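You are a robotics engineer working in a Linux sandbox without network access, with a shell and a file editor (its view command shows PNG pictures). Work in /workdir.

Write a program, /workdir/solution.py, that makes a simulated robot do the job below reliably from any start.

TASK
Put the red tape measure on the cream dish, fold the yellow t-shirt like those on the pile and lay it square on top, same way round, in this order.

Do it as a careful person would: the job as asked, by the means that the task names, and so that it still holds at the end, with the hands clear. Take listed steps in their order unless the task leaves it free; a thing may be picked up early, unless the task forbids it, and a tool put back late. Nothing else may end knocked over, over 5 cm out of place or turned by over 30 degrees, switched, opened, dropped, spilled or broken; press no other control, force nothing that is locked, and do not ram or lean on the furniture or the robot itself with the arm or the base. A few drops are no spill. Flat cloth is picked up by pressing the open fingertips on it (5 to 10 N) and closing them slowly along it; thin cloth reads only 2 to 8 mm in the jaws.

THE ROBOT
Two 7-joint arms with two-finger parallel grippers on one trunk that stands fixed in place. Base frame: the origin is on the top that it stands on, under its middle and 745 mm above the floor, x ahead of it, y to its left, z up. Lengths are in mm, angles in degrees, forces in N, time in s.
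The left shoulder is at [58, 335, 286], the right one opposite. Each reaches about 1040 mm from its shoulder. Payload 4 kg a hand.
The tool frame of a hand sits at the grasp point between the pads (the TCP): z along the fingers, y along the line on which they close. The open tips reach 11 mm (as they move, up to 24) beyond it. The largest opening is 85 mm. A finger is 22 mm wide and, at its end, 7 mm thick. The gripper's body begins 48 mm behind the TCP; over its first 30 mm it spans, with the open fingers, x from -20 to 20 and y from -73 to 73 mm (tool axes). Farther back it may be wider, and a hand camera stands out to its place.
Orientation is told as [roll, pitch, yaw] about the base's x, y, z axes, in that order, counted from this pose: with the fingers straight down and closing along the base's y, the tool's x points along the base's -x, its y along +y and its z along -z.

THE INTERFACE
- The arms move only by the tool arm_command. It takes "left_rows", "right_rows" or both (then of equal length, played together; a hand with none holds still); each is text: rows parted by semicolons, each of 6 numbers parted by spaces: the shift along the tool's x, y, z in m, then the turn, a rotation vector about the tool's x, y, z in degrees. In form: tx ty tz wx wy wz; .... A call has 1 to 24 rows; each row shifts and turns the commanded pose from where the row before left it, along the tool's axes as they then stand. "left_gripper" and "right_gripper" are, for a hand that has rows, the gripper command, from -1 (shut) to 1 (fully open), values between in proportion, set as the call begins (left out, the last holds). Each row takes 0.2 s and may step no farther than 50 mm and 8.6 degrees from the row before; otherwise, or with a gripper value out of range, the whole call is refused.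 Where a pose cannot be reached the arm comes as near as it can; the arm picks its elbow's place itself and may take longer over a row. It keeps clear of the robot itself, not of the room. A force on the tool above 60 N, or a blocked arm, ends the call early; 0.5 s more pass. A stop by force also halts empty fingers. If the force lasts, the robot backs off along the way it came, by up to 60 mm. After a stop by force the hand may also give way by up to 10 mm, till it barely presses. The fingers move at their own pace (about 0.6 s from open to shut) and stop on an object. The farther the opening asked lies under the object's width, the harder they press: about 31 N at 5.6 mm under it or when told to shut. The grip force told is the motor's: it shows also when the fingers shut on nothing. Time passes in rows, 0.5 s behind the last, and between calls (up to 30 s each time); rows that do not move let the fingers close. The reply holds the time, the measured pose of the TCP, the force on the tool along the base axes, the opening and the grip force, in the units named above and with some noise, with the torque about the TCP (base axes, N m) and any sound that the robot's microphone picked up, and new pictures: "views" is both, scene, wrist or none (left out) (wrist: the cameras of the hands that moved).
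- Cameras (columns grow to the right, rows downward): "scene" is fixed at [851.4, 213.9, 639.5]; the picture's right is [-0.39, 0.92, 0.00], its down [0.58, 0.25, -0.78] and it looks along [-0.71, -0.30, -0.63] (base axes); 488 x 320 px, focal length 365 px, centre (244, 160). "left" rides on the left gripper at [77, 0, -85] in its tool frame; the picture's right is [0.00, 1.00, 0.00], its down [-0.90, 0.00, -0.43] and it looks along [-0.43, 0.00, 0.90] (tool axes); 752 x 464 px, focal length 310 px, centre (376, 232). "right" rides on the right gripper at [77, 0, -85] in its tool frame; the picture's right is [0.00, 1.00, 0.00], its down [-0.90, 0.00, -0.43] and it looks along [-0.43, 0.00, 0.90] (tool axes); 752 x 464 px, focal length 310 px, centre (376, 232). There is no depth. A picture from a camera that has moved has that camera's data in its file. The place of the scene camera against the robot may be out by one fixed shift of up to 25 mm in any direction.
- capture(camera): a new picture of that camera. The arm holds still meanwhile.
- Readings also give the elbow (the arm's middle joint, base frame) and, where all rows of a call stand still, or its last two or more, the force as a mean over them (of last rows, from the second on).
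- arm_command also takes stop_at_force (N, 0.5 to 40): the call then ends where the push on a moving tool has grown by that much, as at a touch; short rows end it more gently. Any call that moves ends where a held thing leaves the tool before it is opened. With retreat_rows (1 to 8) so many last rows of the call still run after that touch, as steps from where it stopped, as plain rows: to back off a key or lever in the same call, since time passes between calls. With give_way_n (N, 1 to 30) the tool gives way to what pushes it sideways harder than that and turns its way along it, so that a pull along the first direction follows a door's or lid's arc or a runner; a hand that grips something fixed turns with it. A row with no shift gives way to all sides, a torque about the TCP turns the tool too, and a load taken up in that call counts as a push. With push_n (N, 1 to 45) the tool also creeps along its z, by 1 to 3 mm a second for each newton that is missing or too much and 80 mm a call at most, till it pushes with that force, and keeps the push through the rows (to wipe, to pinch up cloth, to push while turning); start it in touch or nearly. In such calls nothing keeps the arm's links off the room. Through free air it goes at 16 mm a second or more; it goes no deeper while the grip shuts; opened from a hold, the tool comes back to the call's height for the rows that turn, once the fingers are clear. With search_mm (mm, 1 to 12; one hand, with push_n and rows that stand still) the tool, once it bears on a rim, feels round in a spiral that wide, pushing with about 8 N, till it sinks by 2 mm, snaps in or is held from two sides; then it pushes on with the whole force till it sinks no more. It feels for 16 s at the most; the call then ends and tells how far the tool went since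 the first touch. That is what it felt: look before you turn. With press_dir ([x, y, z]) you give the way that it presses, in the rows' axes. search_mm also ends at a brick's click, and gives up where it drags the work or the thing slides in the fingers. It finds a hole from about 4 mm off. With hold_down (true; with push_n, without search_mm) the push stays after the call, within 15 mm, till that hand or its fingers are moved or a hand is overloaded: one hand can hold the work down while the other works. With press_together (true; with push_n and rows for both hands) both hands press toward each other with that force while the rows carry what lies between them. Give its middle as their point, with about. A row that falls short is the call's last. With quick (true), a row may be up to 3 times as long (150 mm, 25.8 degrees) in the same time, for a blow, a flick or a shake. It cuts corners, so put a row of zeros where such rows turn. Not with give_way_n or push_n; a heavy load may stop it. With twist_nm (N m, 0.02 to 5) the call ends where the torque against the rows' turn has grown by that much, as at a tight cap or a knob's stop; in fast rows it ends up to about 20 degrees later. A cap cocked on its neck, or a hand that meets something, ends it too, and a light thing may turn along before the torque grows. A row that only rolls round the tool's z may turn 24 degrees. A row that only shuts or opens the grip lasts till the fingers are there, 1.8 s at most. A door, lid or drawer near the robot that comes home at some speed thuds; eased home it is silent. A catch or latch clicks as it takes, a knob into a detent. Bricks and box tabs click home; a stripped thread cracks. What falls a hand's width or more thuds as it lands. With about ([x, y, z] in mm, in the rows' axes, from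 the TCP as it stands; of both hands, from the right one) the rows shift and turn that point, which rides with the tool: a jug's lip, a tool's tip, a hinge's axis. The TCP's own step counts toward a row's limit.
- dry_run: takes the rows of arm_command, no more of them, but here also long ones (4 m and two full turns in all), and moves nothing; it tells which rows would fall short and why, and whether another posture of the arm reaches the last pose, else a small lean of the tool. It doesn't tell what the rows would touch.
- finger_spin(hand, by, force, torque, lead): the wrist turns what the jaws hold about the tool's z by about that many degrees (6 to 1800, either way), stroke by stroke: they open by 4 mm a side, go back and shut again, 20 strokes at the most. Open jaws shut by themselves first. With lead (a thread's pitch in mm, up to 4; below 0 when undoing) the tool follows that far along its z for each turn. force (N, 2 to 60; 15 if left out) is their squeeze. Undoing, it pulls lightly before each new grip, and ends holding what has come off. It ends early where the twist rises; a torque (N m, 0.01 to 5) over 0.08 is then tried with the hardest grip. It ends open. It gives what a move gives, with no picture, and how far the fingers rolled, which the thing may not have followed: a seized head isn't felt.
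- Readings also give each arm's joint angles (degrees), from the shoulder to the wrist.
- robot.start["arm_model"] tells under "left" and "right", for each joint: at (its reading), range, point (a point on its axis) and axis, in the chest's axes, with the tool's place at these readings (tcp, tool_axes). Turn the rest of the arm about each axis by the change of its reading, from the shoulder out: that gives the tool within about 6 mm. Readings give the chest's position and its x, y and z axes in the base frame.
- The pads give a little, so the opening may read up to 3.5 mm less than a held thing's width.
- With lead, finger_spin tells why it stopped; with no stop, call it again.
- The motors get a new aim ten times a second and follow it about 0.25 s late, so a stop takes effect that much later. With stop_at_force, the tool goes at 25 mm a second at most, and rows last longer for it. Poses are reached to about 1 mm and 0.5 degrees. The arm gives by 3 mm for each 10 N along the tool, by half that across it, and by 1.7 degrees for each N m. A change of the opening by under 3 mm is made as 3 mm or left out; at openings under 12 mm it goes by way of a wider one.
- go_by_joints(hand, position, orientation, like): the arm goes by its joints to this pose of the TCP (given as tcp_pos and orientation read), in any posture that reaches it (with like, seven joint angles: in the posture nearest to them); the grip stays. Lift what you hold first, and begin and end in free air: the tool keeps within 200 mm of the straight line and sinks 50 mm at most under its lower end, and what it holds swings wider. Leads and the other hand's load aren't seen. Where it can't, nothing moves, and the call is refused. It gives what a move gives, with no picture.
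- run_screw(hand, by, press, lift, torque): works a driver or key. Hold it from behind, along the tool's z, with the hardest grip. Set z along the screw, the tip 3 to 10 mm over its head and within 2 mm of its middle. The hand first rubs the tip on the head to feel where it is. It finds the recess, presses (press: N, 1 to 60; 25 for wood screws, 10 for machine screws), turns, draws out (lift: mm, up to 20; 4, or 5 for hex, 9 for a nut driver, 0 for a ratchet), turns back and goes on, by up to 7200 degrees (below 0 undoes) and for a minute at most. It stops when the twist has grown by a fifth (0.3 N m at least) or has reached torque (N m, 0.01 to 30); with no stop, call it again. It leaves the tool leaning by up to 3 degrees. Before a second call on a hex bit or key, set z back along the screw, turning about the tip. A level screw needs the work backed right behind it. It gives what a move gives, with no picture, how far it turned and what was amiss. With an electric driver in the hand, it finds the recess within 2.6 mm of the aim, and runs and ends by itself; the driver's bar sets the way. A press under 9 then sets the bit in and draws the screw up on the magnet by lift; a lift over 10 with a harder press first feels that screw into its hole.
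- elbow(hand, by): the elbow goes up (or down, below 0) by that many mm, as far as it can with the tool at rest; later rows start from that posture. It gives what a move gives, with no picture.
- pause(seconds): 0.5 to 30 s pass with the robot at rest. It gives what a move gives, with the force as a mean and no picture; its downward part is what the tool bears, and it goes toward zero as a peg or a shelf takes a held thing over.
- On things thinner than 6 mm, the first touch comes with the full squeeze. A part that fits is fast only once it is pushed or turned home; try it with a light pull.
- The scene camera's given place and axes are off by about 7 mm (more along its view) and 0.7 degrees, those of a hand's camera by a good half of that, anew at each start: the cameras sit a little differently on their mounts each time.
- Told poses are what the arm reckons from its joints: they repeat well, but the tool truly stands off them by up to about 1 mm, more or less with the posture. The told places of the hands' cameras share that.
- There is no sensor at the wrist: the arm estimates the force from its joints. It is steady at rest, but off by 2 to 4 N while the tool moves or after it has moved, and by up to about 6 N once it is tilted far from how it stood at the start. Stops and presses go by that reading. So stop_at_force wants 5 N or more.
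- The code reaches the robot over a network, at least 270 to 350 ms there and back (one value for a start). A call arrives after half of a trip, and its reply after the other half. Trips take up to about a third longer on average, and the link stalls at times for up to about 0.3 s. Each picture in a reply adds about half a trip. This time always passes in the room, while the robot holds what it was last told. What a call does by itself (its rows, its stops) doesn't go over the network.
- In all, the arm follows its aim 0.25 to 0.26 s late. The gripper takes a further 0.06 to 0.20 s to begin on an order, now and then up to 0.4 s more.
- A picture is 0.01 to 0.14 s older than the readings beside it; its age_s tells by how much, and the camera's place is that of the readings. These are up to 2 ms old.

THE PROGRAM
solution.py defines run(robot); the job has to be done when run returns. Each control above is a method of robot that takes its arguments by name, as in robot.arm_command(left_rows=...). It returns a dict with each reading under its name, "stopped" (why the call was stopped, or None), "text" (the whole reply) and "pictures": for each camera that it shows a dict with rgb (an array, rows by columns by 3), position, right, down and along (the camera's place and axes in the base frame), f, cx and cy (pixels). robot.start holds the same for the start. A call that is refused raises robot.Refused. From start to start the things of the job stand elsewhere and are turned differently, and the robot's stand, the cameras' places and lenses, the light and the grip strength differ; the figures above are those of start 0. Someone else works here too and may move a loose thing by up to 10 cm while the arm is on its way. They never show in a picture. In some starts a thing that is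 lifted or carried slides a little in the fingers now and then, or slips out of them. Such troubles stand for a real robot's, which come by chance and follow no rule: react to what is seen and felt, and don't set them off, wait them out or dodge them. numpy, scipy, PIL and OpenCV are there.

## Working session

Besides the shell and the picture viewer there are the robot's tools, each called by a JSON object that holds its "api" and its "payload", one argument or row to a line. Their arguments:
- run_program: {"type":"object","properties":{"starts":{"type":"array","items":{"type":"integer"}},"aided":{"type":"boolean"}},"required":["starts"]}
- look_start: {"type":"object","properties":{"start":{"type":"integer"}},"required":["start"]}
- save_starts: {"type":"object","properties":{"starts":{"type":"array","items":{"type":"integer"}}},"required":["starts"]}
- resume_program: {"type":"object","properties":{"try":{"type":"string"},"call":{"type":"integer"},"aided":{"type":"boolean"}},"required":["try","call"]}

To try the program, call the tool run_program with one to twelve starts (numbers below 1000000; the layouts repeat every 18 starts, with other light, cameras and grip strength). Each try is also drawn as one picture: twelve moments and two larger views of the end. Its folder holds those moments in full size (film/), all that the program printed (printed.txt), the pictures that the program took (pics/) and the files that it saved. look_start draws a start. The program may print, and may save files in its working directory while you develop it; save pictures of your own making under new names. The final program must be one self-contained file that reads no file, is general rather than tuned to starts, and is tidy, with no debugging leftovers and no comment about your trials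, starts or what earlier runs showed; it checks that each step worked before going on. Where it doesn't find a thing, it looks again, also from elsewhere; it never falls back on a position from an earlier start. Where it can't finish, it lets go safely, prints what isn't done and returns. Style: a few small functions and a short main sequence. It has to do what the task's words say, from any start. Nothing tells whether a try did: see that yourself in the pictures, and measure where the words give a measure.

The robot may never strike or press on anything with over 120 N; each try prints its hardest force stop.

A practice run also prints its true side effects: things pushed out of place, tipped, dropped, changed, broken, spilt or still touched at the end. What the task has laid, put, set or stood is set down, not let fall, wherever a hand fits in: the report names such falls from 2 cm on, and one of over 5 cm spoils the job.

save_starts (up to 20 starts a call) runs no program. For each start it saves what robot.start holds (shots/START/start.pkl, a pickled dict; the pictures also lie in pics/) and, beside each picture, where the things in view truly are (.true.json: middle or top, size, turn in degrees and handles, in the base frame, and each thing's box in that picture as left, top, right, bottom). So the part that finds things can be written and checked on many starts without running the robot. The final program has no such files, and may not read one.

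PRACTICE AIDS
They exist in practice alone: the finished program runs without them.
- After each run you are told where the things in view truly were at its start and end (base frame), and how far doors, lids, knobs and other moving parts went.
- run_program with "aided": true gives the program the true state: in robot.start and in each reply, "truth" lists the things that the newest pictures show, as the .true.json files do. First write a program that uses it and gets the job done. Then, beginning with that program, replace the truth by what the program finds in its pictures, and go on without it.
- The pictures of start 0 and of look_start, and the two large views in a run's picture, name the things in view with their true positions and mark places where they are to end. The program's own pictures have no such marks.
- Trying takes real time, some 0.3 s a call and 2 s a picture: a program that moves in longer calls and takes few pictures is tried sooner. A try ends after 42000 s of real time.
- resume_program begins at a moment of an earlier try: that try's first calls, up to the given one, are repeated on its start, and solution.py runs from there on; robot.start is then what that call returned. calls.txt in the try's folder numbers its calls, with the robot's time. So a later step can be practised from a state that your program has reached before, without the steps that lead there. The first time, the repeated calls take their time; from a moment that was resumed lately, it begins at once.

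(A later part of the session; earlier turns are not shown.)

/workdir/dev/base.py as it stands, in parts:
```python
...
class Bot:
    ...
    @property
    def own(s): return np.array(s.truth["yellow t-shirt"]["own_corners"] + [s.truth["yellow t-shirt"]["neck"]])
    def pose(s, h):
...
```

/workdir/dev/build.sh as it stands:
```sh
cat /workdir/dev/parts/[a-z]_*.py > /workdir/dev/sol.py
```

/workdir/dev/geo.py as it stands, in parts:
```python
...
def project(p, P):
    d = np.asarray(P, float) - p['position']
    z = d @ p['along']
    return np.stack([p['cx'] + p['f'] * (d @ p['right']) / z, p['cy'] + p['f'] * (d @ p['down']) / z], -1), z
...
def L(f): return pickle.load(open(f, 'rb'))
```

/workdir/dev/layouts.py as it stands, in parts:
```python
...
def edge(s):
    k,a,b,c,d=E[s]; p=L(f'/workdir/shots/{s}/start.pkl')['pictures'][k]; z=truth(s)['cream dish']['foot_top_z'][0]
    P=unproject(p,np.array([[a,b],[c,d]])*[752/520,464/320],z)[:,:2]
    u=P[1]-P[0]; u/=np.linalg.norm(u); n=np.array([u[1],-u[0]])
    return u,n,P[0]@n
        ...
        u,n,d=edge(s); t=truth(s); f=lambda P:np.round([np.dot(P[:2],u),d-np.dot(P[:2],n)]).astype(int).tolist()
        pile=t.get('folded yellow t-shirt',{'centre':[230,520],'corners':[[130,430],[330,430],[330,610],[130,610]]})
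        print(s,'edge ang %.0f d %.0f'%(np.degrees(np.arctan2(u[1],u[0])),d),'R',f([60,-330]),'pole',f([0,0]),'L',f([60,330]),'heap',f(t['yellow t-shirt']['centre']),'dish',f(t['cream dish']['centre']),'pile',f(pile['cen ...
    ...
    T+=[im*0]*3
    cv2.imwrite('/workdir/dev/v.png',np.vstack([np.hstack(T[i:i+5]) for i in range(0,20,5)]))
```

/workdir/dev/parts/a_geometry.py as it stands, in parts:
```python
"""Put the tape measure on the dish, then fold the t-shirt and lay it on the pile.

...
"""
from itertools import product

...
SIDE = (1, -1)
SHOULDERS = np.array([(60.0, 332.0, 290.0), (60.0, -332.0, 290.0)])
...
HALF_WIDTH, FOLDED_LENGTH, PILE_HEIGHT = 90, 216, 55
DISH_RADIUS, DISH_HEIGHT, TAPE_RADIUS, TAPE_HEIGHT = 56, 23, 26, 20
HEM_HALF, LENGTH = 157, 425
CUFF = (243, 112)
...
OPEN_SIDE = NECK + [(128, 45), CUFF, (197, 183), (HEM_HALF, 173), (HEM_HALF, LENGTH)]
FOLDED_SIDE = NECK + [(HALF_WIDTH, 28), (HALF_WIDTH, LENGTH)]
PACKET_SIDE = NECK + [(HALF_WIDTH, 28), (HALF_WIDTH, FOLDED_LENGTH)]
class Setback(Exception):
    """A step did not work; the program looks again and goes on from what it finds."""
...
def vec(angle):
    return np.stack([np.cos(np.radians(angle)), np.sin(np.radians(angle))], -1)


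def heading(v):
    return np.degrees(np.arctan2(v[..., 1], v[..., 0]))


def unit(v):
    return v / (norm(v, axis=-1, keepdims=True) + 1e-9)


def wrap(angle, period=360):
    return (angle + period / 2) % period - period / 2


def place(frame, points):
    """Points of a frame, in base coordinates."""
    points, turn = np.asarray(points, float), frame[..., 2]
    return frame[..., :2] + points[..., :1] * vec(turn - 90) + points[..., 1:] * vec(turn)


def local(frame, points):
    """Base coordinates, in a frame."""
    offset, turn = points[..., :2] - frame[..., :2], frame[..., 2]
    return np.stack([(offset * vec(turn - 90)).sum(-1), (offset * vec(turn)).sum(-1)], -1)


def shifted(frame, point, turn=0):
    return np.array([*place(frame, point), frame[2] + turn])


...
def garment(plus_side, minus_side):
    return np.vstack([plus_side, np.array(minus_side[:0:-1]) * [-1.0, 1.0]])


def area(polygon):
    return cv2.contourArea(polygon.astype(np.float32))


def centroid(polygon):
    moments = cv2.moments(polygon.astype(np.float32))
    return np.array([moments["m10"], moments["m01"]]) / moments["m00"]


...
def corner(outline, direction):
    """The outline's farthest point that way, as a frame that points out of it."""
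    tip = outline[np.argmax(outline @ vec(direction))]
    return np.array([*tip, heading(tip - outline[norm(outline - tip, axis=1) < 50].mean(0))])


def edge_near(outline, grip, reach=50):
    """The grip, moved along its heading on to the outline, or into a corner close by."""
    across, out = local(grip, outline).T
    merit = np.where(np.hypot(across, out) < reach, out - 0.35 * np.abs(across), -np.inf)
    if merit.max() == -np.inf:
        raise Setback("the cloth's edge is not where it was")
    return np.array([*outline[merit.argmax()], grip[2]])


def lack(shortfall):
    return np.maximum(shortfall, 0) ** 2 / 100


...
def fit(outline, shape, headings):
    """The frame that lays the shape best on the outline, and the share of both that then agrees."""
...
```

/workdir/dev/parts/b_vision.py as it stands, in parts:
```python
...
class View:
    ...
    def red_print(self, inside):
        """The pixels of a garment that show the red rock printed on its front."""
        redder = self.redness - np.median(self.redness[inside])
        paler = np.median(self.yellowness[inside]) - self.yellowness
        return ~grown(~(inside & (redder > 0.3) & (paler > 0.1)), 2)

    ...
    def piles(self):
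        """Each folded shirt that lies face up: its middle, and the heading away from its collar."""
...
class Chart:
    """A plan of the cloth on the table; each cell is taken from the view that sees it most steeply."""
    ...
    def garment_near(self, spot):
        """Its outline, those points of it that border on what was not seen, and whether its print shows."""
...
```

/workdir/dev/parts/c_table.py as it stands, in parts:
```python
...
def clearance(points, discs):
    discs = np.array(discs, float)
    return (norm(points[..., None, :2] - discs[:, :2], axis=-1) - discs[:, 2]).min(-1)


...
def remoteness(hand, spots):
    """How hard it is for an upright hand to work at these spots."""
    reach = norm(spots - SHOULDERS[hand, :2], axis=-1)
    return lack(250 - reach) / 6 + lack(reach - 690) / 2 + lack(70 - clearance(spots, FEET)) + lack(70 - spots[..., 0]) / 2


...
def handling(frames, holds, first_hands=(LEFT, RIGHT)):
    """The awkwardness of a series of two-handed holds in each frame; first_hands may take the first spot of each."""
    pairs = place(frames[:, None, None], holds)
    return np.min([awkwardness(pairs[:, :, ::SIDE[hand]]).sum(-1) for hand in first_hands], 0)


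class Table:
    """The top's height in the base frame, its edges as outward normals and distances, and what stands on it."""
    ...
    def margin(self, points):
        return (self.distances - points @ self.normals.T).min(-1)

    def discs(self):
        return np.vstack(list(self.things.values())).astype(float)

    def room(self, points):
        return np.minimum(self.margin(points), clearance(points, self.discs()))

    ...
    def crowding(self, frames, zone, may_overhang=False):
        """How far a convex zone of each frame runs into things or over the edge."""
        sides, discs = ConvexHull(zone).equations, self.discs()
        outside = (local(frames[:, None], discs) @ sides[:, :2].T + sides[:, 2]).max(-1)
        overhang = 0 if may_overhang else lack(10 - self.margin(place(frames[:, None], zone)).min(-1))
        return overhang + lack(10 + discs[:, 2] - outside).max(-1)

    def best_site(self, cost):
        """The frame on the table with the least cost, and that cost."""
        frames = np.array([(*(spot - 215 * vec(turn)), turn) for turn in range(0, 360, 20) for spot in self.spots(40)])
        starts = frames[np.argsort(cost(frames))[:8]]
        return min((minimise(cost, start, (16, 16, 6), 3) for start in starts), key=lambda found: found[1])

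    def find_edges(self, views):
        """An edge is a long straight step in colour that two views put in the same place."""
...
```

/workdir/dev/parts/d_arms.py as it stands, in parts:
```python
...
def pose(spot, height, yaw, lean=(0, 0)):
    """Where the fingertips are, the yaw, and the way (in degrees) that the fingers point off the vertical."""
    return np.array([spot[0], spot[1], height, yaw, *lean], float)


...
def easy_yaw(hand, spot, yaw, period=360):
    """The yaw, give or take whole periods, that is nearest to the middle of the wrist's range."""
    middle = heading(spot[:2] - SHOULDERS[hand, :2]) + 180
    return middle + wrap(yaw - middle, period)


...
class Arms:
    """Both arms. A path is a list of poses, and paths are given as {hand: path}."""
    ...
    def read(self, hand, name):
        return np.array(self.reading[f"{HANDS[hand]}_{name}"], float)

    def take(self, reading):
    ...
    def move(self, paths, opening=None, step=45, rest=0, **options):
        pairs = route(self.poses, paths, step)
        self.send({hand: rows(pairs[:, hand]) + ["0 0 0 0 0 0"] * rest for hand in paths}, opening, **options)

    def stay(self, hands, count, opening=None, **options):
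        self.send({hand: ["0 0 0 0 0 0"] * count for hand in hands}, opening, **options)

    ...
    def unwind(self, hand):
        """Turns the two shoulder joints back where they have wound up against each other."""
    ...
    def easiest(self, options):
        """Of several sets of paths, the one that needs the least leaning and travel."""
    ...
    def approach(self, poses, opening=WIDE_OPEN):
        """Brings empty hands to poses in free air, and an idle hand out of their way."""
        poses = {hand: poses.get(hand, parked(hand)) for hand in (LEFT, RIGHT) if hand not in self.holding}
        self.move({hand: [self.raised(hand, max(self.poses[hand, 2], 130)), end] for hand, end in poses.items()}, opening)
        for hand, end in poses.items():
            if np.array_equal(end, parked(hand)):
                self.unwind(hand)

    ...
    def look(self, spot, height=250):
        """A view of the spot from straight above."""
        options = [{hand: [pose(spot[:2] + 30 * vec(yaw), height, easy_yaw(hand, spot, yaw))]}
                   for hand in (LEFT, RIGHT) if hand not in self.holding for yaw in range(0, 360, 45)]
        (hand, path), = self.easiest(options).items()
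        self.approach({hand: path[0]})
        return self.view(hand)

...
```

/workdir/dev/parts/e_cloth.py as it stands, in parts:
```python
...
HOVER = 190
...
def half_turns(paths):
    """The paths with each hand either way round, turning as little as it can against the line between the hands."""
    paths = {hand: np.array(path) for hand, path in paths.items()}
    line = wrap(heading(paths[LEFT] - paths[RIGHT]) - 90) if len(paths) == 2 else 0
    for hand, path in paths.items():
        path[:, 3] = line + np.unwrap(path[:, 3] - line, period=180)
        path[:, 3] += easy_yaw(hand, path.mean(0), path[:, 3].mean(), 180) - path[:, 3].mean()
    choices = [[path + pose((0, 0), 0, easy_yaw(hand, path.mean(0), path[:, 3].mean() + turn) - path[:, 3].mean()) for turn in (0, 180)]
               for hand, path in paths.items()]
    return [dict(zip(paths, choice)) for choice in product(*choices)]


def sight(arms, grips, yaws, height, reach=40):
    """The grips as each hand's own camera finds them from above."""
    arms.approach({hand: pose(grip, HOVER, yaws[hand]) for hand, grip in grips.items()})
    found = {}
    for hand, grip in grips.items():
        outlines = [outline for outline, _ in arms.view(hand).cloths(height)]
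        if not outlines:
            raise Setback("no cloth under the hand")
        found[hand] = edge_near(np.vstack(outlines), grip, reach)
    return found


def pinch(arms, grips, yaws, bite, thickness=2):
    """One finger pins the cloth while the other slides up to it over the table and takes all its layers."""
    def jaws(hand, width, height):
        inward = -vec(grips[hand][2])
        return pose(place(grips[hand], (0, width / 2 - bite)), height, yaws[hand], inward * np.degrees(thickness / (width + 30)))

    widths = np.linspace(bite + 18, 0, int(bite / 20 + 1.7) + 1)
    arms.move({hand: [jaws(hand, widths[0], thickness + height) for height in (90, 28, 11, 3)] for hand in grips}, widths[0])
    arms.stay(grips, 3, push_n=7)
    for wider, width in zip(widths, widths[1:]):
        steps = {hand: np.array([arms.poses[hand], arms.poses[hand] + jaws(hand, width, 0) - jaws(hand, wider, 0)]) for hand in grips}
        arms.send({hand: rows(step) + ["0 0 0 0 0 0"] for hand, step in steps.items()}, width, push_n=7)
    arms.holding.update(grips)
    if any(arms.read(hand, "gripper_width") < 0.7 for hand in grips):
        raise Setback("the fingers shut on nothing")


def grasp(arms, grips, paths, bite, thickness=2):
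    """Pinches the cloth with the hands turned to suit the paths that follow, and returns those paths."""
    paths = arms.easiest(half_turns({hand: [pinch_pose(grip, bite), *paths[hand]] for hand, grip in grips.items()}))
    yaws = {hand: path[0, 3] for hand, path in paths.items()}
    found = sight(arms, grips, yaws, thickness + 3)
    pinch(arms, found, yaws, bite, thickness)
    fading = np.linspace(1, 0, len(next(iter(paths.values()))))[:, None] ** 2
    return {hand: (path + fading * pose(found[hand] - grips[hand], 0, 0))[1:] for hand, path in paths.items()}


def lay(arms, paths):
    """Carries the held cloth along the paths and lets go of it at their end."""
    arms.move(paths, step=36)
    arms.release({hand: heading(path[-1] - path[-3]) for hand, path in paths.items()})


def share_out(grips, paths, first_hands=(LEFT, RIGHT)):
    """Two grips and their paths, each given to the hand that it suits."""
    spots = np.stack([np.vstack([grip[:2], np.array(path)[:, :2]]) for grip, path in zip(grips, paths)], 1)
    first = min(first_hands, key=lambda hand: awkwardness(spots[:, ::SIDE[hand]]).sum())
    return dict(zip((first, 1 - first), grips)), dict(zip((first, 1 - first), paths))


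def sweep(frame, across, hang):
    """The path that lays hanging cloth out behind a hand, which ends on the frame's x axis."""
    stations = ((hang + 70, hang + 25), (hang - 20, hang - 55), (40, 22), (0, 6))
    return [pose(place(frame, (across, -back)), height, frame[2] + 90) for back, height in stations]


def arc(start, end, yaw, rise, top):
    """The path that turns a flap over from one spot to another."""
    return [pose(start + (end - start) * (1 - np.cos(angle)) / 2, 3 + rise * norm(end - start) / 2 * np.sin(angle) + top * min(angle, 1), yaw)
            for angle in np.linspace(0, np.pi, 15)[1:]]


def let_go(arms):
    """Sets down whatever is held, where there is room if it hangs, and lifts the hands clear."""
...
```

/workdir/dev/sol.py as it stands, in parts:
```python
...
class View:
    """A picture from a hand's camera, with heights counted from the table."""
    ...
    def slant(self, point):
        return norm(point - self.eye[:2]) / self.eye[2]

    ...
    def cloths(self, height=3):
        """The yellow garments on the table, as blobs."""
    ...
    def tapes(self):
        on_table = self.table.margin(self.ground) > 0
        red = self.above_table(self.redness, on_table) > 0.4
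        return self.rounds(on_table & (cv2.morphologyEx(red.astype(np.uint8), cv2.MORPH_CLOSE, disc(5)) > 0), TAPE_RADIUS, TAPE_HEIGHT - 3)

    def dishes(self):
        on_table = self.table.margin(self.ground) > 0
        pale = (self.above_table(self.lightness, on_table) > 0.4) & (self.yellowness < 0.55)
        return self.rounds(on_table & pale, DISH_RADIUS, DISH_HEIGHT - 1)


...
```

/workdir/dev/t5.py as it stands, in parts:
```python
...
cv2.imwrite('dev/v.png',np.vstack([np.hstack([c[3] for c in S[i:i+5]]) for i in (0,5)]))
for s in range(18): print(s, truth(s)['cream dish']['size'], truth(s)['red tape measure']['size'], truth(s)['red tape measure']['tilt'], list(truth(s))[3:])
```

```bash
cd /workdir/dev/parts && python3 - <<'EOF'
s=open('e_cloth.py').read()
s=s.replace("        path[:, 3] += easy_yaw(hand, path.mean(0), path[:, 3].mean(), 180) - path[:, 3].mean()\n","")
open('e_cloth.py','w').write(s)
s=open('c_table.py').read()
s=s.replace('''        overhang = 0 if may_overhang else lack(10 - self.margin(place(frames[:, None], zone)).min(-1))
        return overhang + lack(10 + discs[:, 2] - outside).max(-1)
''','''        gaps = [(outside - discs[:, 2]).min(-1)]
        if not may_overhang:
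            gaps.append(self.margin(place(frames[:, None], zone)).min(-1))
        return sum(lack(10 - gap) + lack(50 - gap) / 40 for gap in gaps)
''')
s=s.replace('''        frames = np.array([(*(spot - 215 * vec(turn)), turn) for turn in range(0, 360, 20) for spot in self.spots(40)])
''','''        spots = self.spots(40)
        frames = np.vstack([np.c_[spots - LENGTH / 2 * vec(turn), np.full(len(spots), turn)] for turn in range(0, 360, 20)])
''')
open('c_table.py','w').write(s)
EOF
cat > f_things.py <<'EOF'
# ---------------------------------------------------------------- finding things

class Job:
    """What is known of the room."""

    def __init__(self, robot):
        self.table = Table()
        self.arms = Arms(robot, self.table)
        self.views = []
        self.dish = self.dish_home = self.pile = self.shirt = None
        self.plus_hand = LEFT  # the hand on the +x side of the shirt as it lies face down


def locate(job, finder, name, hints=()):
    """The finder's result from straight above: at the hints, where the survey saw it, then anywhere on the table."""
    sightings = [(view.slant(found), found) for view in job.views for found in finder(view)]
    sightings = [found for _, found in sorted(sightings, key=lambda sighting: sighting[0])]
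    for spot in (*hints, *sightings[:3], *job.table.spots(240)):
        for _ in range(3):
            view = job.arms.look(spot)
            spot = min(finder(view), key=view.slant, default=None)
            if spot is None:
                break
            if view.slant(spot) < 0.3:
                return spot
    raise Setback(f"the {name} was not found")


def locate_dish(job, *hints):
    job.dish = locate(job, View.dishes, "dish", hints)
    job.table.things["dish"] = [(*job.dish, DISH_RADIUS)]


def locate_pile(job, *hints):
    job.pile = shifted(locate(job, View.piles, "pile", hints), (0, -FOLDED_LENGTH / 2))
    job.table.things["pile"] = [(*place(job.pile, spot), 58) for spot in product((-42, 42), (55, 112, 170))]
    sides = place(job.pile, [(-HALF_WIDTH, 100), (HALF_WIDTH, 100)])
    job.plus_hand = min((LEFT, RIGHT), key=lambda hand: (norm(sides[::SIDE[hand]] - SHOULDERS[:, :2], axis=1) ** 4).sum())


def locate_shirt(job):
    """Begins with the yellowest thing that the survey saw off the pile."""
    blobs = [(np.median(view.yellowness[inside]), centroid(outline)) for view in job.views for outline, inside in view.cloths(25)
             if area(outline) > 10000 and clearance(centroid(outline), job.table.things["pile"]) > 60]
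    spot = max(blobs, key=lambda blob: blob[0], default=(0, job.table.spots(100).mean(0)))[1]
    examine(job, np.array([*spot, 0]), [(0, 0)])


def feel_table(job):
    arms, spots = job.arms, job.table.spots(30)
    spot = spots[np.argmax(np.minimum(job.table.room(spots), 110) - remoteness(LEFT, spots) - norm(spots - (380, 200), axis=1) / 20)]
    yaw = easy_yaw(LEFT, spot, 180)
    arms.approach({LEFT: pose(spot, 130, yaw)}, 40)
    arms.move({LEFT: [pose(spot, height, yaw) for height in (60, 35)]})
    arms.move({LEFT: [pose(spot, -20, yaw)]}, step=3, stop_at_force=6)
    arms.stay([LEFT], 6, push_n=6)
    if abs(arms.poses[LEFT, 2]) < 15:
        job.table.z += arms.poses[LEFT, 2]
    arms.take(arms.reading)


def survey(job):
    for spot, yaw in (((380, 300), 180), ((340, 270), 265), ((420, 250), 95), ((330, 150), 150)):
        job.arms.approach({hand: pose((spot[0], spot[1] * SIDE[hand]), 410, 180 + (yaw - 180) * SIDE[hand]) for hand in (LEFT, RIGHT)})
        for hand in (LEFT, RIGHT):
            job.arms.unwind(hand)
            job.views.append(job.arms.view(hand))
    job.table.find_edges(job.views)
    locate_pile(job)
    locate_dish(job)
    tape = locate(job, View.tapes, "tape measure")
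    locate_shirt(job)
    middle, radius = cv2.minEnclosingCircle(job.shirt.outline.astype(np.float32))
    job.table.things.update(shirt=[(*middle, radius - 10)], tape=[(*tape, TAPE_RADIUS)])
    feel_table(job)
    del job.table.things["tape"]
    return True


# ---------------------------------------------------------------- the tape measure and the dish

def hover_over(job, hand, finder, thing, offset, yaw):
    """Holds the hand over a thing, at that offset, and returns where its own camera sees the thing."""
    job.arms.approach({hand: pose(thing + offset, HOVER, yaw)})
    seen = min(finder(job.arms.view(hand)), key=lambda found: norm(found - thing), default=None)
    if seen is None or norm(seen - thing) > 20:
        raise Setback("a thing is not where it was")
    return seen


def move_tape(job, tape):
    arms = job.arms
    options = [{hand: [pose(spot, 5, easy_yaw(hand, (tape + job.dish) / 2, yaw)) for spot in (tape, job.dish)]}
               for hand in (LEFT, RIGHT) for yaw in range(0, 360, 30)]
    (hand, (pick, drop)), = arms.easiest(options).items()
    pick[:2] = hover_over(job, hand, View.tapes, tape, 0, pick[3])
    cloth = job.table.things["pile"] + job.table.things.get("shirt", [])
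    lift = 45 if clearance(np.linspace(tape, job.dish, 20), cloth).min() > TAPE_RADIUS else 90
    arms.move({hand: [pose(pick, height, pick[3]) for height in (70, 42, 30)]}, 80)
    arms.move({hand: [pose(pick, 4, pick[3])]}, stop_at_force=8)
    if arms.poses[hand, 2] > 12:
        raise Setback("the fingers came down on something")
    arms.stay([hand], 2, 40)
    if not 45 < arms.read(hand, "gripper_width") < 64:
        raise Setback("the tape measure was missed")
    arms.holding.add(hand)
    arms.move({hand: [pose(pick, lift, pick[3]), pose(drop, lift, drop[3]), pose(drop, 38, drop[3])]}, step=30)
    arms.move({hand: [pose(drop, 3, drop[3])]}, step=3, stop_at_force=5)
    if arms.poses[hand, 2] > DISH_HEIGHT - 1:
        arms.move({hand: [pose(drop, lift, drop[3]), pose(pick, lift, pick[3]), pose(pick, 38, pick[3])]}, step=30)
        arms.move({hand: [pose(pick, 3, pick[3])]}, step=3, stop_at_force=5)
    arms.holding.clear()
    arms.stay([hand], 1, 66)


def put_tape_on_dish(job):
    locate_dish(job, job.dish)
    seen = list(job.arms.look(job.dish).tapes())
    tape = locate(job, View.tapes, "tape measure", seen)
    if norm(tape - job.dish) < DISH_RADIUS - TAPE_RADIUS - 8:
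        return True
    move_tape(job, tape)


def slide_dish(job, goal):
    """Draws the dish over the table with one fingertip inside its rim."""
    arms = job.arms
    locate_dish(job, goal, job.dish)
    if norm(goal - job.dish) < 15:
        return True
    way = unit(goal - job.dish)
    options = [choice for hand in (LEFT, RIGHT)
               for choice in half_turns({hand: [pose(spot + 62 * way, 12, heading(way) + 90) for spot in (job.dish, goal)]})]
    (hand, (start, end)), = arms.easiest(options).items()
    dish = hover_over(job, hand, View.dishes, job.dish, 62 * way, start[3])
    arms.move({hand: [pose(dish + 64 * way, height, start[3]) for height in (80, 48, 36)]}, 36)
    arms.move({hand: [pose(dish + 64 * way, 22, start[3]), pose(dish + 60 * way, 11, start[3])]}, stop_at_force=8)
    if arms.poses[hand, 2] > DISH_HEIGHT - 5:
        raise Setback("the finger did not get into the dish")
    arms.move({hand: [pose(goal + 66 * way, 12, end[3])]}, step=18)
    arms.move({hand: [pose(goal + 63 * way, 12, end[3]), pose(goal + 63 * way, 40, end[3])]}, step=15)


EOF
cat > g_shirt.py <<'EOF'
# ---------------------------------------------------------------- the shirt's stages and the room that they need

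SHAPES = {"flat": garment(OPEN_SIDE, OPEN_SIDE), "plus open": garment(OPEN_SIDE, FOLDED_SIDE),
          "minus open": garment(FOLDED_SIDE, OPEN_SIDE), "strip": garment(FOLDED_SIDE, FOLDED_SIDE),
          "packet": garment(PACKET_SIDE, PACKET_SIDE)}
AFTER_FOLD = {"flat": {1: "minus open", -1: "plus open"}, "plus open": {1: "strip"}, "minus open": {-1: "strip"}}
HEM = [(x, LENGTH) for x in range(-150, 151, 15)] + list(product((-HEM_HALF, HEM_HALF), range(LENGTH - 120, LENGTH, 15)))
CUFF_LINE = 165  # where the hands end, along the shirt, when they lay it down by its sleeves
TAIL_LENGTH = 370
BITE, FOLD_LINE, SEAM_GRIP, HAND_GAP, PACKET_GRIP = 24, 78, 365, 154, 62
DRAG_PRICE = 4

Shirt = namedtuple("Shirt", "stage frame outline")


def both(x, *ys):
    return [[(x, y), (-x, y)] for y in ys]


def find_hem(outline):
    """The shirt's frame as its two squarest corners give it, and how far its lower part is from that."""
    tree, found = cKDTree(outline), []
    for direction in range(0, 360, 10):
        plus, minus = corner(outline, direction - 45), corner(outline, direction + 45)
        frame = shifted(np.array([*(plus + minus)[:2] / 2, heading(plus - minus) + 90]), (0, -LENGTH))
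        found.append((frame, tree.query(place(frame, HEM))[0].mean()))
    return min(found, key=lambda hem: hem[1])


def examine(job, frame, spots=((0, 110), (0, 350)), stages=()):
    """Looks at these spots of the frame, and notes whether the shirt is at one of the stages or at which earlier one."""
    chart, spots, elsewhere = Chart(job.table), list(place(frame, spots)), list(job.table.spots(240))
    middle = np.mean(spots, 0)
    for looks in range(12):
        chart.add(job.arms.look(spots.pop(0), 330), 12 if "packet" in stages else 5)
        outline, unseen, printed = chart.garment_near(middle)
        if not spots:
            spots = [elsewhere.pop()] if outline is None and elsewhere else list(unseen[len(unseen) // 2:][:1])
        if not spots:
            break
    if outline is None:
        raise Setback("the t-shirt was not found")
    fits = [(*fit(outline, SHAPES[stage], [frame[2]]), stage) for stage in stages]
    hem, misfit = find_hem(outline)
    fits.append((*fit(outline, SHAPES["flat"], [hem[2]]), "face up" if printed else "flat"))
    frame, agreement, stage = max(fits, key=lambda found: found[1])
    if agreement < 0.7:
        frame, stage = hem, "hem out" if misfit < 11 else "crumpled"
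    job.shirt = Shirt(stage, frame, outline)


def tail_need(job, frames):
    holds = [[(0, 0), (0, TAIL_LENGTH)]]
    return (job.table.crowding(frames, np.vstack(both(70, 120, TAIL_LENGTH + 50))) + handling(frames, holds, [1 - job.plus_hand])
            + remoteness(1 - job.plus_hand, place(frames, (0, TAIL_LENGTH + 80))))


def hem_out_need(job, frames):
    zone = np.vstack(both(225, CUFF_LINE - 10) + both(HEM_HALF + 15, LENGTH + 30))
    holds = both(215, CUFF_LINE - 20, LENGTH + 100) + both(HEM_HALF, LENGTH)
    return job.table.crowding(frames, zone) + job.table.crowding(frames, zone + (0, 90), True) + handling(frames, holds)


def side_need(job, frames, stage, side):
    zone = np.array([(-70, 45), (128, 60), (262, 105), (178, SEAM_GRIP), (155, LENGTH), (-70, LENGTH)]) * (side, 1)
    holds = np.array([[(220, CUFF[1]), (134, SEAM_GRIP)], [(-70, CUFF[1]), (10, SEAM_GRIP)]]) * (side, 1)
    later = fold_need(job, frames, AFTER_FOLD[stage][side])
    return job.table.crowding(frames, zone) + handling(frames, holds) + np.minimum(later, DRAG_PRICE + np.sqrt(later) / 4)


def fold_need(job, frames, stage):
    """How much room the folds that are still to come lack, with the shirt in each of the frames."""
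    if stage in AFTER_FOLD:
        return np.min([side_need(job, frames, stage, side) for side in AFTER_FOLD[stage]], 0)
    zone = np.vstack(both(HALF_WIDTH, -20, LENGTH + 15))
    return job.table.crowding(frames, zone) + handling(frames, both(HAND_GAP / 2, 20, LENGTH - 15), [job.plus_hand])


def flat_need(job, frames):
    swept = np.vstack(both(100, -70) + both(CUFF[0], 20, CUFF[1]) + both(HEM_HALF, LENGTH + 20))
    holds = both(HEM_HALF - 15, 0, LENGTH)
    return job.table.crowding(frames, swept, True) / 3 + handling(frames, holds, [job.plus_hand]) + fold_need(job, frames, "flat")


def site(job, need):
    return job.table.best_site(lambda frames: need(job, frames))


def dish_parking(job):
    """Where the dish has to wait so that the shirt can be spread out; its own place if that will do."""
    table = job.table
    heap = table.things.pop("shirt")
    with_dish = sum(site(job, need)[1] for need in (tail_need, hem_out_need, flat_need))
    dish = table.things.pop("dish")
    sites = [site(job, need) for need in (tail_need, hem_out_need, flat_need)]
    spots = table.spots(15)
    ways = np.linspace(job.dish, spots, 12)
    fingers = spots + 65 * unit(spots - job.dish)
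    cost = lack(DISH_RADIUS + 15 - np.minimum(table.room(ways), clearance(ways, heap))).sum(0) + norm(spots - job.dish, axis=1) / 200
    cost += np.minimum(remoteness(LEFT, fingers), remoteness(RIGHT, fingers))
    cost += sum(lack(420 - norm(spots - place(frame, (0, LENGTH / 2)), axis=1)) / 20 for frame, _ in sites[1:])
    table.things["dish"] = dish
    return spots[cost.argmin()] if with_dish > sum(least for _, least in sites) + DRAG_PRICE - 1 else job.dish


EOF
cat > h_steps.py <<'EOF'
# ---------------------------------------------------------------- spreading the shirt out

def draw_out(job, tip, facing):
    """Hangs the shirt from a tip and trails it on the table, its print up; the other hand takes the far sleeve."""
    arms, holder, tail = job.arms, 1 - job.plus_hand, site(job, tail_need)[0]
    start = place(tail, (0, TAIL_LENGTH))
    options = []
    for side in (90, -90):
        first = easy_yaw(holder, tip, tip[2] + side)
        turned = easy_yaw(holder, start, first + tail[2] - facing - 25)
        stations = [pose(place(tail, (0, y)), height, turned) for y, height in ((TAIL_LENGTH, 465), (TAIL_LENGTH - 65, 400), (0, 180))]
        options.append({holder: [pose(tip, 130, first), pose((tip[:2] + start) / 2, 470, first), *stations]})
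    path = arms.easiest(options)[holder]
    yaws = {holder: path[0][3]}
    pinch(arms, sight(arms, {holder: tip}, yaws, 8), yaws, 32)
    arms.move({holder: path[:3]})
    arms.move({holder: path[3:]})
    outlines = [outline for outline, _ in arms.look(start, HOVER).cloths()]
    outlines = [outline[clearance(outline, job.table.things["pile"]) > 30] for outline in outlines]
    if not sum(map(len, outlines)):
        raise Setback("the shirt's far end was not found")
    end = corner(np.vstack(outlines), tail[2])
    grasp(arms, {job.plus_hand: end}, {job.plus_hand: [pose(end, 300, tail[2])]}, 32)


def lay_by_sleeves(job):
    """Stretches the shirt between the hands and lays it down with its hem trailing."""
    arms, frame = job.arms, site(job, hem_out_need)[0]
    end = shifted(frame, (0, CUFF_LINE), 180)
    first = min((LEFT, RIGHT), key=lambda hand: handling(end[None], both(215, 0, -360), [hand])[0])
    sides = {first: 1, 1 - first: -1}

    def hanging(hand, half):
        return pose(place(end, (sides[hand] * half, -220)), 370, end[2] + 90)

    half = min(norm(np.diff(arms.poses[:, :2], axis=0)) / 2, 185)
    paths = arms.easiest(half_turns({hand: [hanging(hand, half), *sweep(end, side * 215, 290)] for hand, side in sides.items()}))
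    arms.move({hand: [arms.poses[hand] + pose((0, 0), 150, 0), path[0]] for hand, path in paths.items()})
    arms.move({hand: [pose(hanging(hand, 250), 370, path[0, 3])] for hand, path in paths.items()}, step=5, stop_at_force=5)
    half = norm(np.diff(arms.poses[:, :2], axis=0)) / 2 - 10
    lay(arms, {hand: [pose(station, station[2], paths[hand][0, 3]) for station in sweep(end, side * half, 290)] for hand, side in sides.items()})
    examine(job, frame, [(0, 300)])
    return frame, {hand: -side for hand, side in sides.items()}


def unfold(job):
    """From any state, gets a sleeve into each hand and the hem out on the table."""
    stage, frame, outline = job.shirt
    if stage == "face up":
        tip = corner(outline, frame[2] - 100)
    else:
        middle = centroid(outline)
        tip = corner(outline, heading(outline[norm(outline - middle, axis=1).argmax()] - middle))
    draw_out(job, tip, tip[2] + 180 * (stage == "face up"))
    frame, sides = lay_by_sleeves(job)
    if job.shirt.stage == "crumpled":  # one hand had a corner of the hem, and the sleeve trails behind it
        outline = job.shirt.outline
        sleeve = max((corner(outline, frame[2] + turn) for turn in (-45, 45)), key=lambda tip: np.abs(local(frame, tip)).sum())
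        grips = {hand: sleeve if side * local(frame, sleeve)[0] > 0 else corner(outline, frame[2] - 125 * side) for hand, side in sides.items()}
        grasp(job.arms, grips, {hand: [] for hand in grips}, 32)
        lay_by_sleeves(job)


def lay_flat(job):
    """Lifts the shirt by the corners of its hem and lays it out at full length."""
    _, frame, outline = job.shirt
    goal = site(job, flat_need)[0]
    end = shifted(goal, (0, LENGTH - 25))
    grips = [np.array([*corner(outline, frame[2] + turn)[:2], frame[2] + 0.7 * turn]) for turn in (-45, 45)]
    grips, _ = share_out(grips, [[grip] for grip in grips])
    paths = {}
    for hand, grip in grips.items():
        across = (HEM_HALF - 17) * (1 if hand == job.plus_hand else -1)
        held = np.sign(local(frame, grip)[0]) * abs(across)
        paths[hand] = [pose(place(frame, (held, LENGTH - back)), height, frame[2] + 90) for back, height in ((50, 150), (150, 440))]
        paths[hand] += sweep(end, across, 395)
    paths = grasp(job.arms, grips, paths, 34)
    job.arms.move({hand: path[:3] for hand, path in paths.items()})
    lay(job.arms, {hand: path[3:] for hand, path in paths.items()})
    examine(job, goal)


# ---------------------------------------------------------------- folding

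def side_grips(shirt, side):
    """The tip of that side's sleeve, and its seam above the hem."""
    x, y = local(shirt.frame, shirt.outline).T
    spots = [side * x - 0.35 * np.abs(y - CUFF[1]) - 1000 * (y > 220), side * x - np.abs(y - SEAM_GRIP)]
    return [np.array([*shirt.outline[merit.argmax()], shirt.frame[2] - 90 * side]) for merit in spots]


def make_room(job):
    """Drags the shirt by one side, if that is worth it for the next folds; tells whether it did."""
    stage, frame, _ = job.shirt
    least, best = fold_need(job, frame[None], stage)[0] - DRAG_PRICE, None
    for side in (1, -1):
        grips = side_grips(job.shirt, side)
        held = local(frame, np.array(grips)) - (side * BITE, 0)
        taking = handling(frame[None], [held])[0] + lack(25 - job.table.room(np.array(grips)[:, :2])).sum()

        def cost(frames):
            shift = local(frame, place(frames[:, None], held)) - held
            dragging = lack(-10 - side * shift[..., 0]).sum(-1) + (shift ** 2 @ (1e-5, 1e-4)).sum(-1)
            return taking + dragging + handling(frames, [held]) + fold_need(job, frames, stage)

        if taking < least:
            goal, total = job.table.best_site(cost)
            if total < least:
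                least, best = total, (grips, held, goal)
    if best is None:
        return False
    grips, held, goal = best
    goal[2] = frame[2] + wrap(goal[2] - frame[2])
    middle = held.mean(0)
    stations = np.linspace(shifted(frame, middle), shifted(goal, middle), 6)
    paths = [[pose(place(station, spot - middle), 6, station[2]) for station in stations] for spot in held]
    lay(job.arms, grasp(job.arms, *share_out(grips, paths), BITE, 4))
    examine(job, goal, stages=[stage])
    return True


def fold_side(job):
    stage, frame, _ = job.shirt
    side = min(AFTER_FOLD[stage], key=lambda side: side_need(job, frame[None], stage, side)[0])
    grips, paths = side_grips(job.shirt, side), []
    for grip in grips:
        start = place(grip, (0, -BITE))
        x, y = local(frame, start)
        paths.append(arc(start, place(frame, (2 * side * FOLD_LINE - x, y)), frame[2], 0.6, 12))
    lay(job.arms, grasp(job.arms, *share_out(grips, paths), BITE))
    examine(job, frame, stages=[AFTER_FOLD[stage][side], stage])


def middle_at(shirt, length):
    x, y = local(shirt.frame, shirt.outline).T
    x = x[np.argsort(np.abs(y - length))[:40]]
    return (x.min() + x.max()) / 2


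def fold_in_half(job):
    """Brings the hem over to the shoulders."""
    shirt, bite = job.shirt, 32
    grips, paths = [], []
    for across in (HAND_GAP / 2, -HAND_GAP / 2):
        grips.append(shifted(shirt.frame, (middle_at(shirt, LENGTH - 40) + across, LENGTH)))
        end = place(shirt.frame, (middle_at(shirt, 70) + across, 28 + bite))
        paths.append(arc(place(grips[-1], (0, -bite)), end, shirt.frame[2] + 90, 0.75, 14))
    lay(job.arms, grasp(job.arms, *share_out(grips, paths, [job.plus_hand]), bite, 7, straight=True))
    examine(job, shirt.frame, [(0, 100)], ["packet", "strip"])


def lay_on_pile(job):
    """Takes hem and shoulders together, and turns the packet over as it goes down on the pile."""
    locate_pile(job, place(job.pile, (0, FOLDED_LENGTH / 2)))
    frame, pile, hang = job.shirt.frame, job.pile, FOLDED_LENGTH - PACKET_GRIP
    top = PILE_HEIGHT + 15
    grips, paths = [], []
    for across in (HAND_GAP / 2, -HAND_GAP / 2):
        grips.append(shifted(frame, (middle_at(job.shirt, 70) + across, 22)))
        path = [pose(place(frame, (across, PACKET_GRIP + 0.7 * hang * (1 - np.cos(angle)))), 4 + (hang + 20) * np.sin(angle), frame[2] + 90)
                for angle in np.linspace(0, np.pi / 2, 8)[1:]]
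        path.append(pose(path[-1], top + hang + 15, frame[2] + 90))
        path.append(pose(place(pile, (-across, FOLDED_LENGTH)), top + hang + 15, pile[2] + 90))
        paths.append(path + [pose(place(pile, (-across, FOLDED_LENGTH - (hang + 8) * np.sin(angle))), top + hang * np.cos(angle) ** 1.3,
                                  pile[2] + 90, 20 * np.sin(angle) * vec(pile[2])) for angle in np.linspace(0, 1.57, 14)])
    paths = grasp(job.arms, *share_out(grips, paths, [job.plus_hand]), PACKET_GRIP - 22, 9, straight=True)
    job.arms.move({hand: path[:9] for hand, path in paths.items()}, step=32)
    lay(job.arms, {hand: path[9:] for hand, path in paths.items()})
    job.arms.look(place(pile, (0, FOLDED_LENGTH / 2)))
    return True


def advance_shirt(job):
    stage = job.shirt.stage
    if stage == "unknown":
        examine(job, job.shirt.frame, stages=job.last_stages)
        return
    job.last_stages = [stage] if stage in SHAPES else []
    try:
        if stage in ("crumpled", "face up"):
            unfold(job)
        elif stage == "hem out":
            lay_flat(job)
        elif stage == "packet":
            return lay_on_pile(job)
        elif not make_room(job):
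            fold_in_half(job) if stage == "strip" else fold_side(job)
    except Setback:
        job.shirt = job.shirt._replace(stage="unknown")
        raise


def persist(job, step, turns, *details):
    """Repeats a step until it finds its work done, letting go safely after each setback."""
    for _ in range(turns):
        try:
            if step(job, *details):
                return True
        except (Setback, job.arms.robot.Refused) as setback:
            print("Setback:", setback)
            let_go(job.arms)
    return False


def run(robot):
    job = Job(robot)
    if not (persist(job, survey, 2) and persist(job, put_tape_on_dish, 6)):
        print("Not done: the tape measure is not on the dish, and the t-shirt is not folded.")
        return
    home, parking = job.dish, dish_parking(job)
    if not (persist(job, slide_dish, 4, parking) and persist(job, advance_shirt, 30)):
        print("Not done: the t-shirt does not lie folded on the pile.")
    if parking is not home and not persist(job, slide_dish, 5, home):
        print("Not done: the dish is not back in its place.")
    job.arms.approach({})
EOF
python3 - <<'EOF'
s=open('a_geometry.py').read()
s=s.replace("from itertools import product","from collections import namedtuple\nfrom itertools import product")
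s=s.replace('''def edge_near(outline, grip, reach=50):
    """The grip, moved along its heading on to the outline, or into a corner close by."""
    across, out = local(grip, outline).T
    merit = np.where(np.hypot(across, out) < reach, out - 0.35 * np.abs(across), -np.inf)
    if merit.max() == -np.inf:
        raise Setback("the cloth's edge is not where it was")
    return np.array([*outline[merit.argmax()], grip[2]])
''','''def edge_near(outline, grip, straight):
    """The grip, moved on to the outline: straight along its heading, or else into a corner close by."""
    across, out = local(grip, outline).T
    merit = np.where(np.hypot(across, out) < 40, out - 0.35 * np.abs(across), -np.inf)
    if merit.max() == -np.inf:
        raise Setback("the cloth's edge is not where it was")
    return shifted(grip, (0 if straight else across[merit.argmax()], out[merit.argmax()]))
''')
open('a_geometry.py','w').write(s)
s=open('e_cloth.py').read()
s=s.replace("def sight(arms, grips, yaws, height, reach=40):","def sight(arms, grips, yaws, height, straight=False):").replace("grip, reach)","grip, straight)")
s=s.replace("def grasp(arms, grips, paths, bite, thickness=2):","def grasp(arms, grips, paths, bite, thickness=2, straight=False):").replace("yaws, thickness + 3)","yaws, thickness + 3, straight)")
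open('e_cloth.py','w').write(s)
EOF
cd /workdir && bash dev/build.sh && cat > dev/t3.py <<'EOF'
import sys, glob, time; sys.path.insert(0,'/workdir/dev')
from sol import *
from geo import L, truth, project
import layouts
I=[]
for s in (0,1,3,4,5,6,7,10,11,13,15,17):
    t0=time.time(); tb=Table(); ps=[L(f) for f in sorted(glob.glob(f'/workdir/runs/008_start{s}/p*'))if 'start_' not in f.split('/')[-1]]; tr=ps[-1]['truth']; tb.z=tr['cream dish']['foot_top_z'][0]; vs=[View(p,tb) for p in ps]; tb.find_edges(vs[:6])
    print(s,'%.1fs'%(time.time()-t0),np.round(heading(tb.normals)),tb.distances.round(),*(['ref %.0f %.0f'%(heading(layouts.edge(s)[1]),layouts.edge(s)[2])] if s<17 else []), tr['cream dish']['foot_top_z'][0])
    print('   tape',*[np.round(c-tr['red tape measure']['centre'][:2]).astype(int) for v in vs for c in v.tapes()],' dish',*[np.round(c-tr['cream dish']['centre'][:2]).astype(int) for v in vs for c in v.dishes()])
    print('   pile',*[np.round(c-[*tr['folded yellow t-shirt']['centre'][:2],0]).astype(int) for v in vs for c in v.piles()])
    tb.things['pile']=[(*tr['folded yellow t-shirt']['centre'][:2],130)]
    ch=Chart(tb); ch.add(vs[-1],5); o,un,pr=ch.garment_near(tr['yellow t-shirt']['centre']); m=centroid(o); tip=corner(o,heading(o[norm(o-m,axis=1).argmax()]-m))
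    print('   tip',local(tip,np.array(tr['yellow t-shirt']['own_corners'][3])).round(),len(un),pr,round(find_hem(o)[1]))
    for v,p in zip(vs[-2:],ps[-2:]):
        im=v.rgb[...,::-1].copy(); m=tb.margin(v.ground); im[abs(m)<1]=(0,255,0)
        px=lambda o,z:project(p,np.c_[o,np.full(len(o),z+tb.z)])[0].astype(np.int32)
        for oo,ins in v.cloths(): cv2.polylines(im,[px(oo,4)],True,(255,100,0),2); im[v.red_print(ins)]=(255,0,255)
        for f in v.piles(): cv2.polylines(im,[px(place(shifted(f,(0,-108)),SHAPES['packet']),47)],True,(255,255,255),2)
        cv2.polylines(im,[px(place(tip,[(0,0),(0,40)]),5)],False,(0,255,255),3)
        I.append(cv2.resize(im[:400,100:650],None,fx=.5,fy=.5,interpolation=cv2.INTER_AREA))
cv2.imwrite('/workdir/dev/v.png',np.vstack([np.hstack(I[i:i+6]) for i in range(0,24,6)]))
EOF
python3 dev/t3.py
```

```text
Traceback (most recent call last):
  File "/workdir/dev/t3.py", line 7, in <module>
    t0=time.time(); tb=Table(); ps=[L(f) for f in sorted(glob.glob(f'/workdir/runs/008_start{s}/p*'))if 'start_' not in f.split('/')[-1]]; tr=ps[-1]['truth']; tb.z=tr['cream dish']['foot_top_z'][0]; vs=[View(p,tb) for p in ps]; tb.find_edges(vs[:6])
                                    ~^^^
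  File "/workdir/dev/geo.py", line 24, in L
    def L(f): return pickle.load(open(f, 'rb'))
                                 ~~~~^^^^^^^^^
IsADirectoryError: [Errno 21] Is a directory: '/workdir/runs/008_start0/pics'
```

View /workdir/dev/v.png

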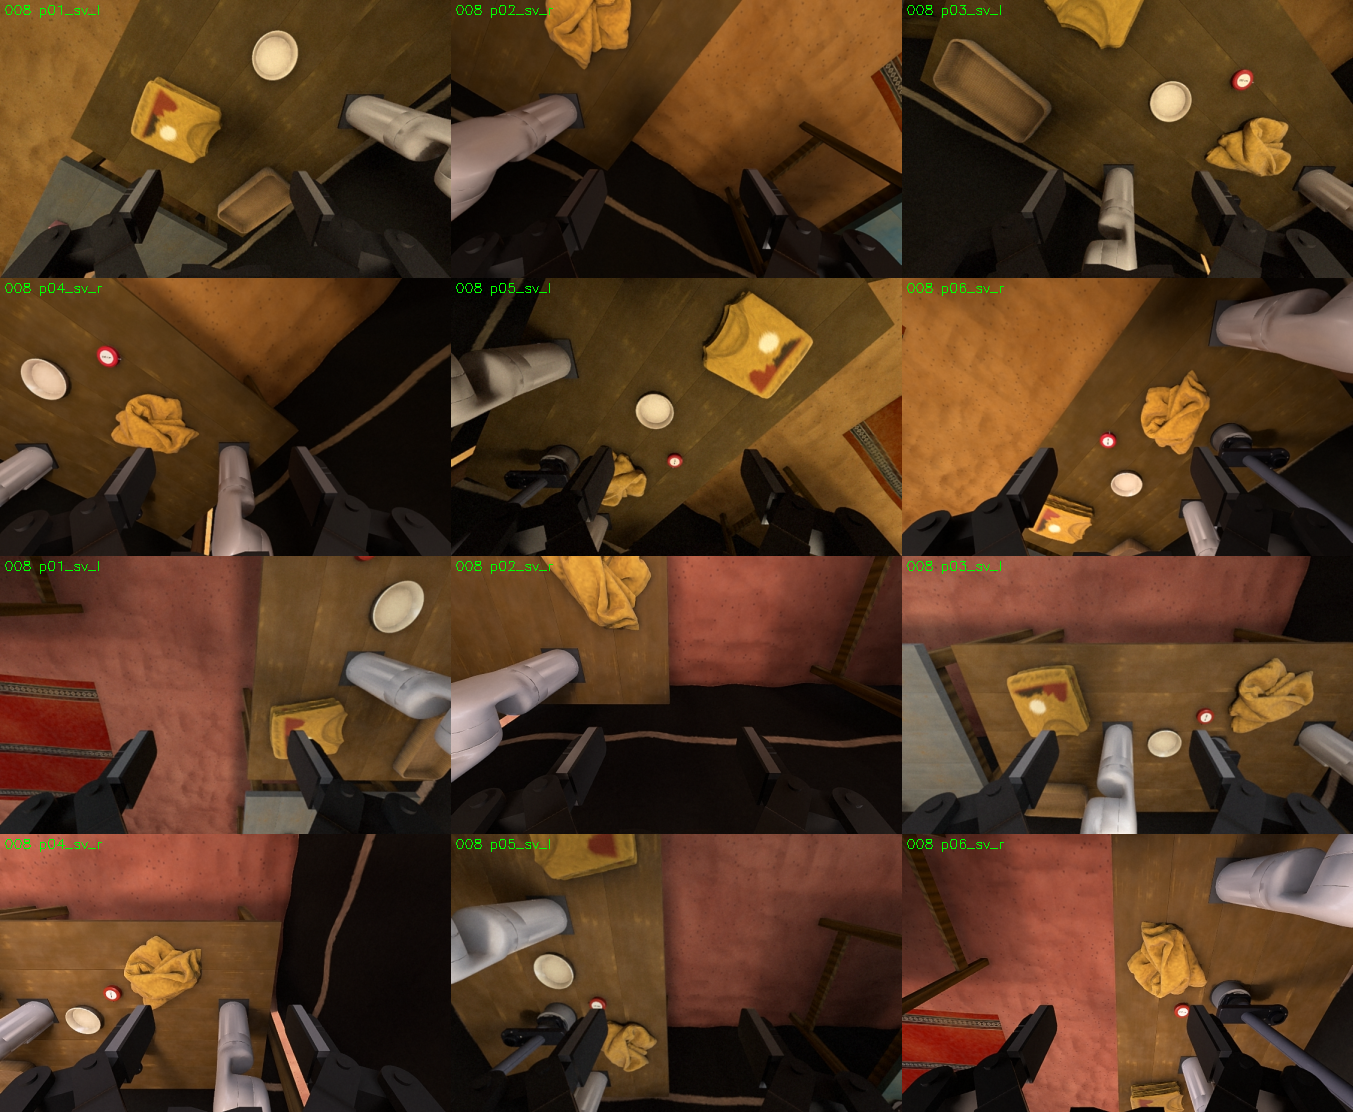

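```bash
cd /workdir && sed -i "s#/p\*'))if#/p*.pkl'))if#" dev/t3.py && python3 dev/t3.py
```

```text
0 2.3s [  45.  135. -135.  -45.] [1200.  275.  259.  444.] ref -47 445 -5.0
   tape [3 4] [-2  5] [3 4]  dish [0 8] [-7 -1] [-3  7] [ 1 -8] [-2  3] [-5  2]
   pile [ -5  15 227] [ -8   1 244]
   tip [ 11. -44.] 30 False 23
1 2.2s [  41.  131. -139.  -49.] [1200.  290.  300.  445.] ref -45 432 -6.0
   tape [-6  9] [ 8 19] [ -1 -12] [-9  5] [-7  4]  dish [-3  7] [-9 -4] [  4 -10] [ 1 -2] [-15   3] [-9 -1]
   pile [ -3  19 218] [  8 -16 215]
   tip [  5. -46.] 21 False 21
3 2.5s [  40.  130. -140.  -49.] [1200.  292.  381.  430.] ref -45 445 -2.0
   tape [-8  2] [-3 -5] [-6 -1]  dish [-3  4] [-7 -3] [-2  5] [ 1 -7] [2 5] [-2 -1] [-3  1] [-1  4]
   pile [ -9   3 244] [-30 -20 -61]
   tip [ 16. -43.] 48 False 22
4 2.1s [  51.  141. -129.  -39.] [879. 285. 447. 427.] ref -41 437 -3.0
   tape [0 0] [1 0] [2 4] [ 0 -1] [19 -4]  dish [2 0] [-1  0] [ 1 -2] [ 7 -2] [ 0 -1]
   pile [ -3   7 246] [  6  -5 233]
   tip [  1. -46.] 31 False 25
5 2.2s [  50.  140. -130.  -40.] [ 812. 1200. 1200.  398.] ref -39 403 0.0
   tape [4 2] [-1 -3] [0 7] [8 0]  dish [2 5] [-5  4] [-5  1] [-1  8] [1 3] [4 0] [1 9]
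   pile [ 17  -3 233] [-14 -24 -35] [  9  -3 227]
   tip [ 18. -55.] 42 False 22
6 2.2s [  41.  131. -139.  -49.] [1200.  262.  224.  457.] ref -50 451 -3.0
   tape [6 1] [ -1 -10] [-1  3] [1 7] [4 3]  dish [0 0] [-2 -1] [ 1 -3] [-1 -3]
   pile [ -1   8 218] [ -2   8 219]
   tip [ 12. -44.] 38 False 22
7 2.2s [  0.  90. 180. -90.] [ 363. 1200. 1200.  451.] ref -0 359 -2.0
   tape [1 0] [1 2]  dish [-5 -3] [ 1 -3] [1 0]
   pile [ 24   7 -84]
   tip [  18. -233.] 16 False 23
10 2.0s [  0.  90. 180. -90.] [ 447. 1200.  272. 1200.] ref -0 451 -1.0
   tape [-5 -7] [ 9 -6] [ 3 -8] [8 1] [ 0 -6] [-1  1]  dish [-10  -4] [-4 -7] [ 0 -1] [354 249] [0 2]
   pile [ 17  -3 263] [ -5  -5 -78]
   tip [ -10. -232.] 27 False 23
11 2.2s [  51.  141. -129.  -39.] [1200.  249.  423.  463.] ref -39 508 -7.0
   tape [-1  0] [ 2 11] [ 3 -8] [0 9] [-2  3] [4 6]  dish [-3  3] [-1 -6] [ 0 10] [ 8 -2] [3 0] [-2  4] [-1 -3] [3 5]
   pile [-13   3 250]
   tip [  9. -48.] 25 False 24
13 2.1s [  49.  139. -131.  -41.] [1200.  328.  290.  406.] ref -39 397 -7.0
   tape [-1 -3] [-3  5] [-2  5] [9 2]  dish [2 0] [-1 -2] [-3 -1] [-1  3] [2 1] [-1  1]
   pile [ 13  -7 236]
   tip [ 12. -43.] 30 False 23
15 2.2s [  40.  130. -140.  -50.] [1200. 1200.  270.  348.] ref -48 339 -9.0
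   tape [2 2] [1 3] [ 5 -8] [0 1] [  5 -14] [1 4] [ 3 -5]  dish [-1  2] [-3 -1]
   pile [  0   9 224] [ -3  16 225]
   tip [ 10. -40.] 31 False 24
17 2.1s [   6.   96. -174.  -84.] [665. 439.  48. 787.] -2.0
   tape [11  1] [ 3 -5]  dish [-1  2] [4 2] [-2 -2] [5 0]
   pile
   tip [  9. -38.] 0 False 29
```

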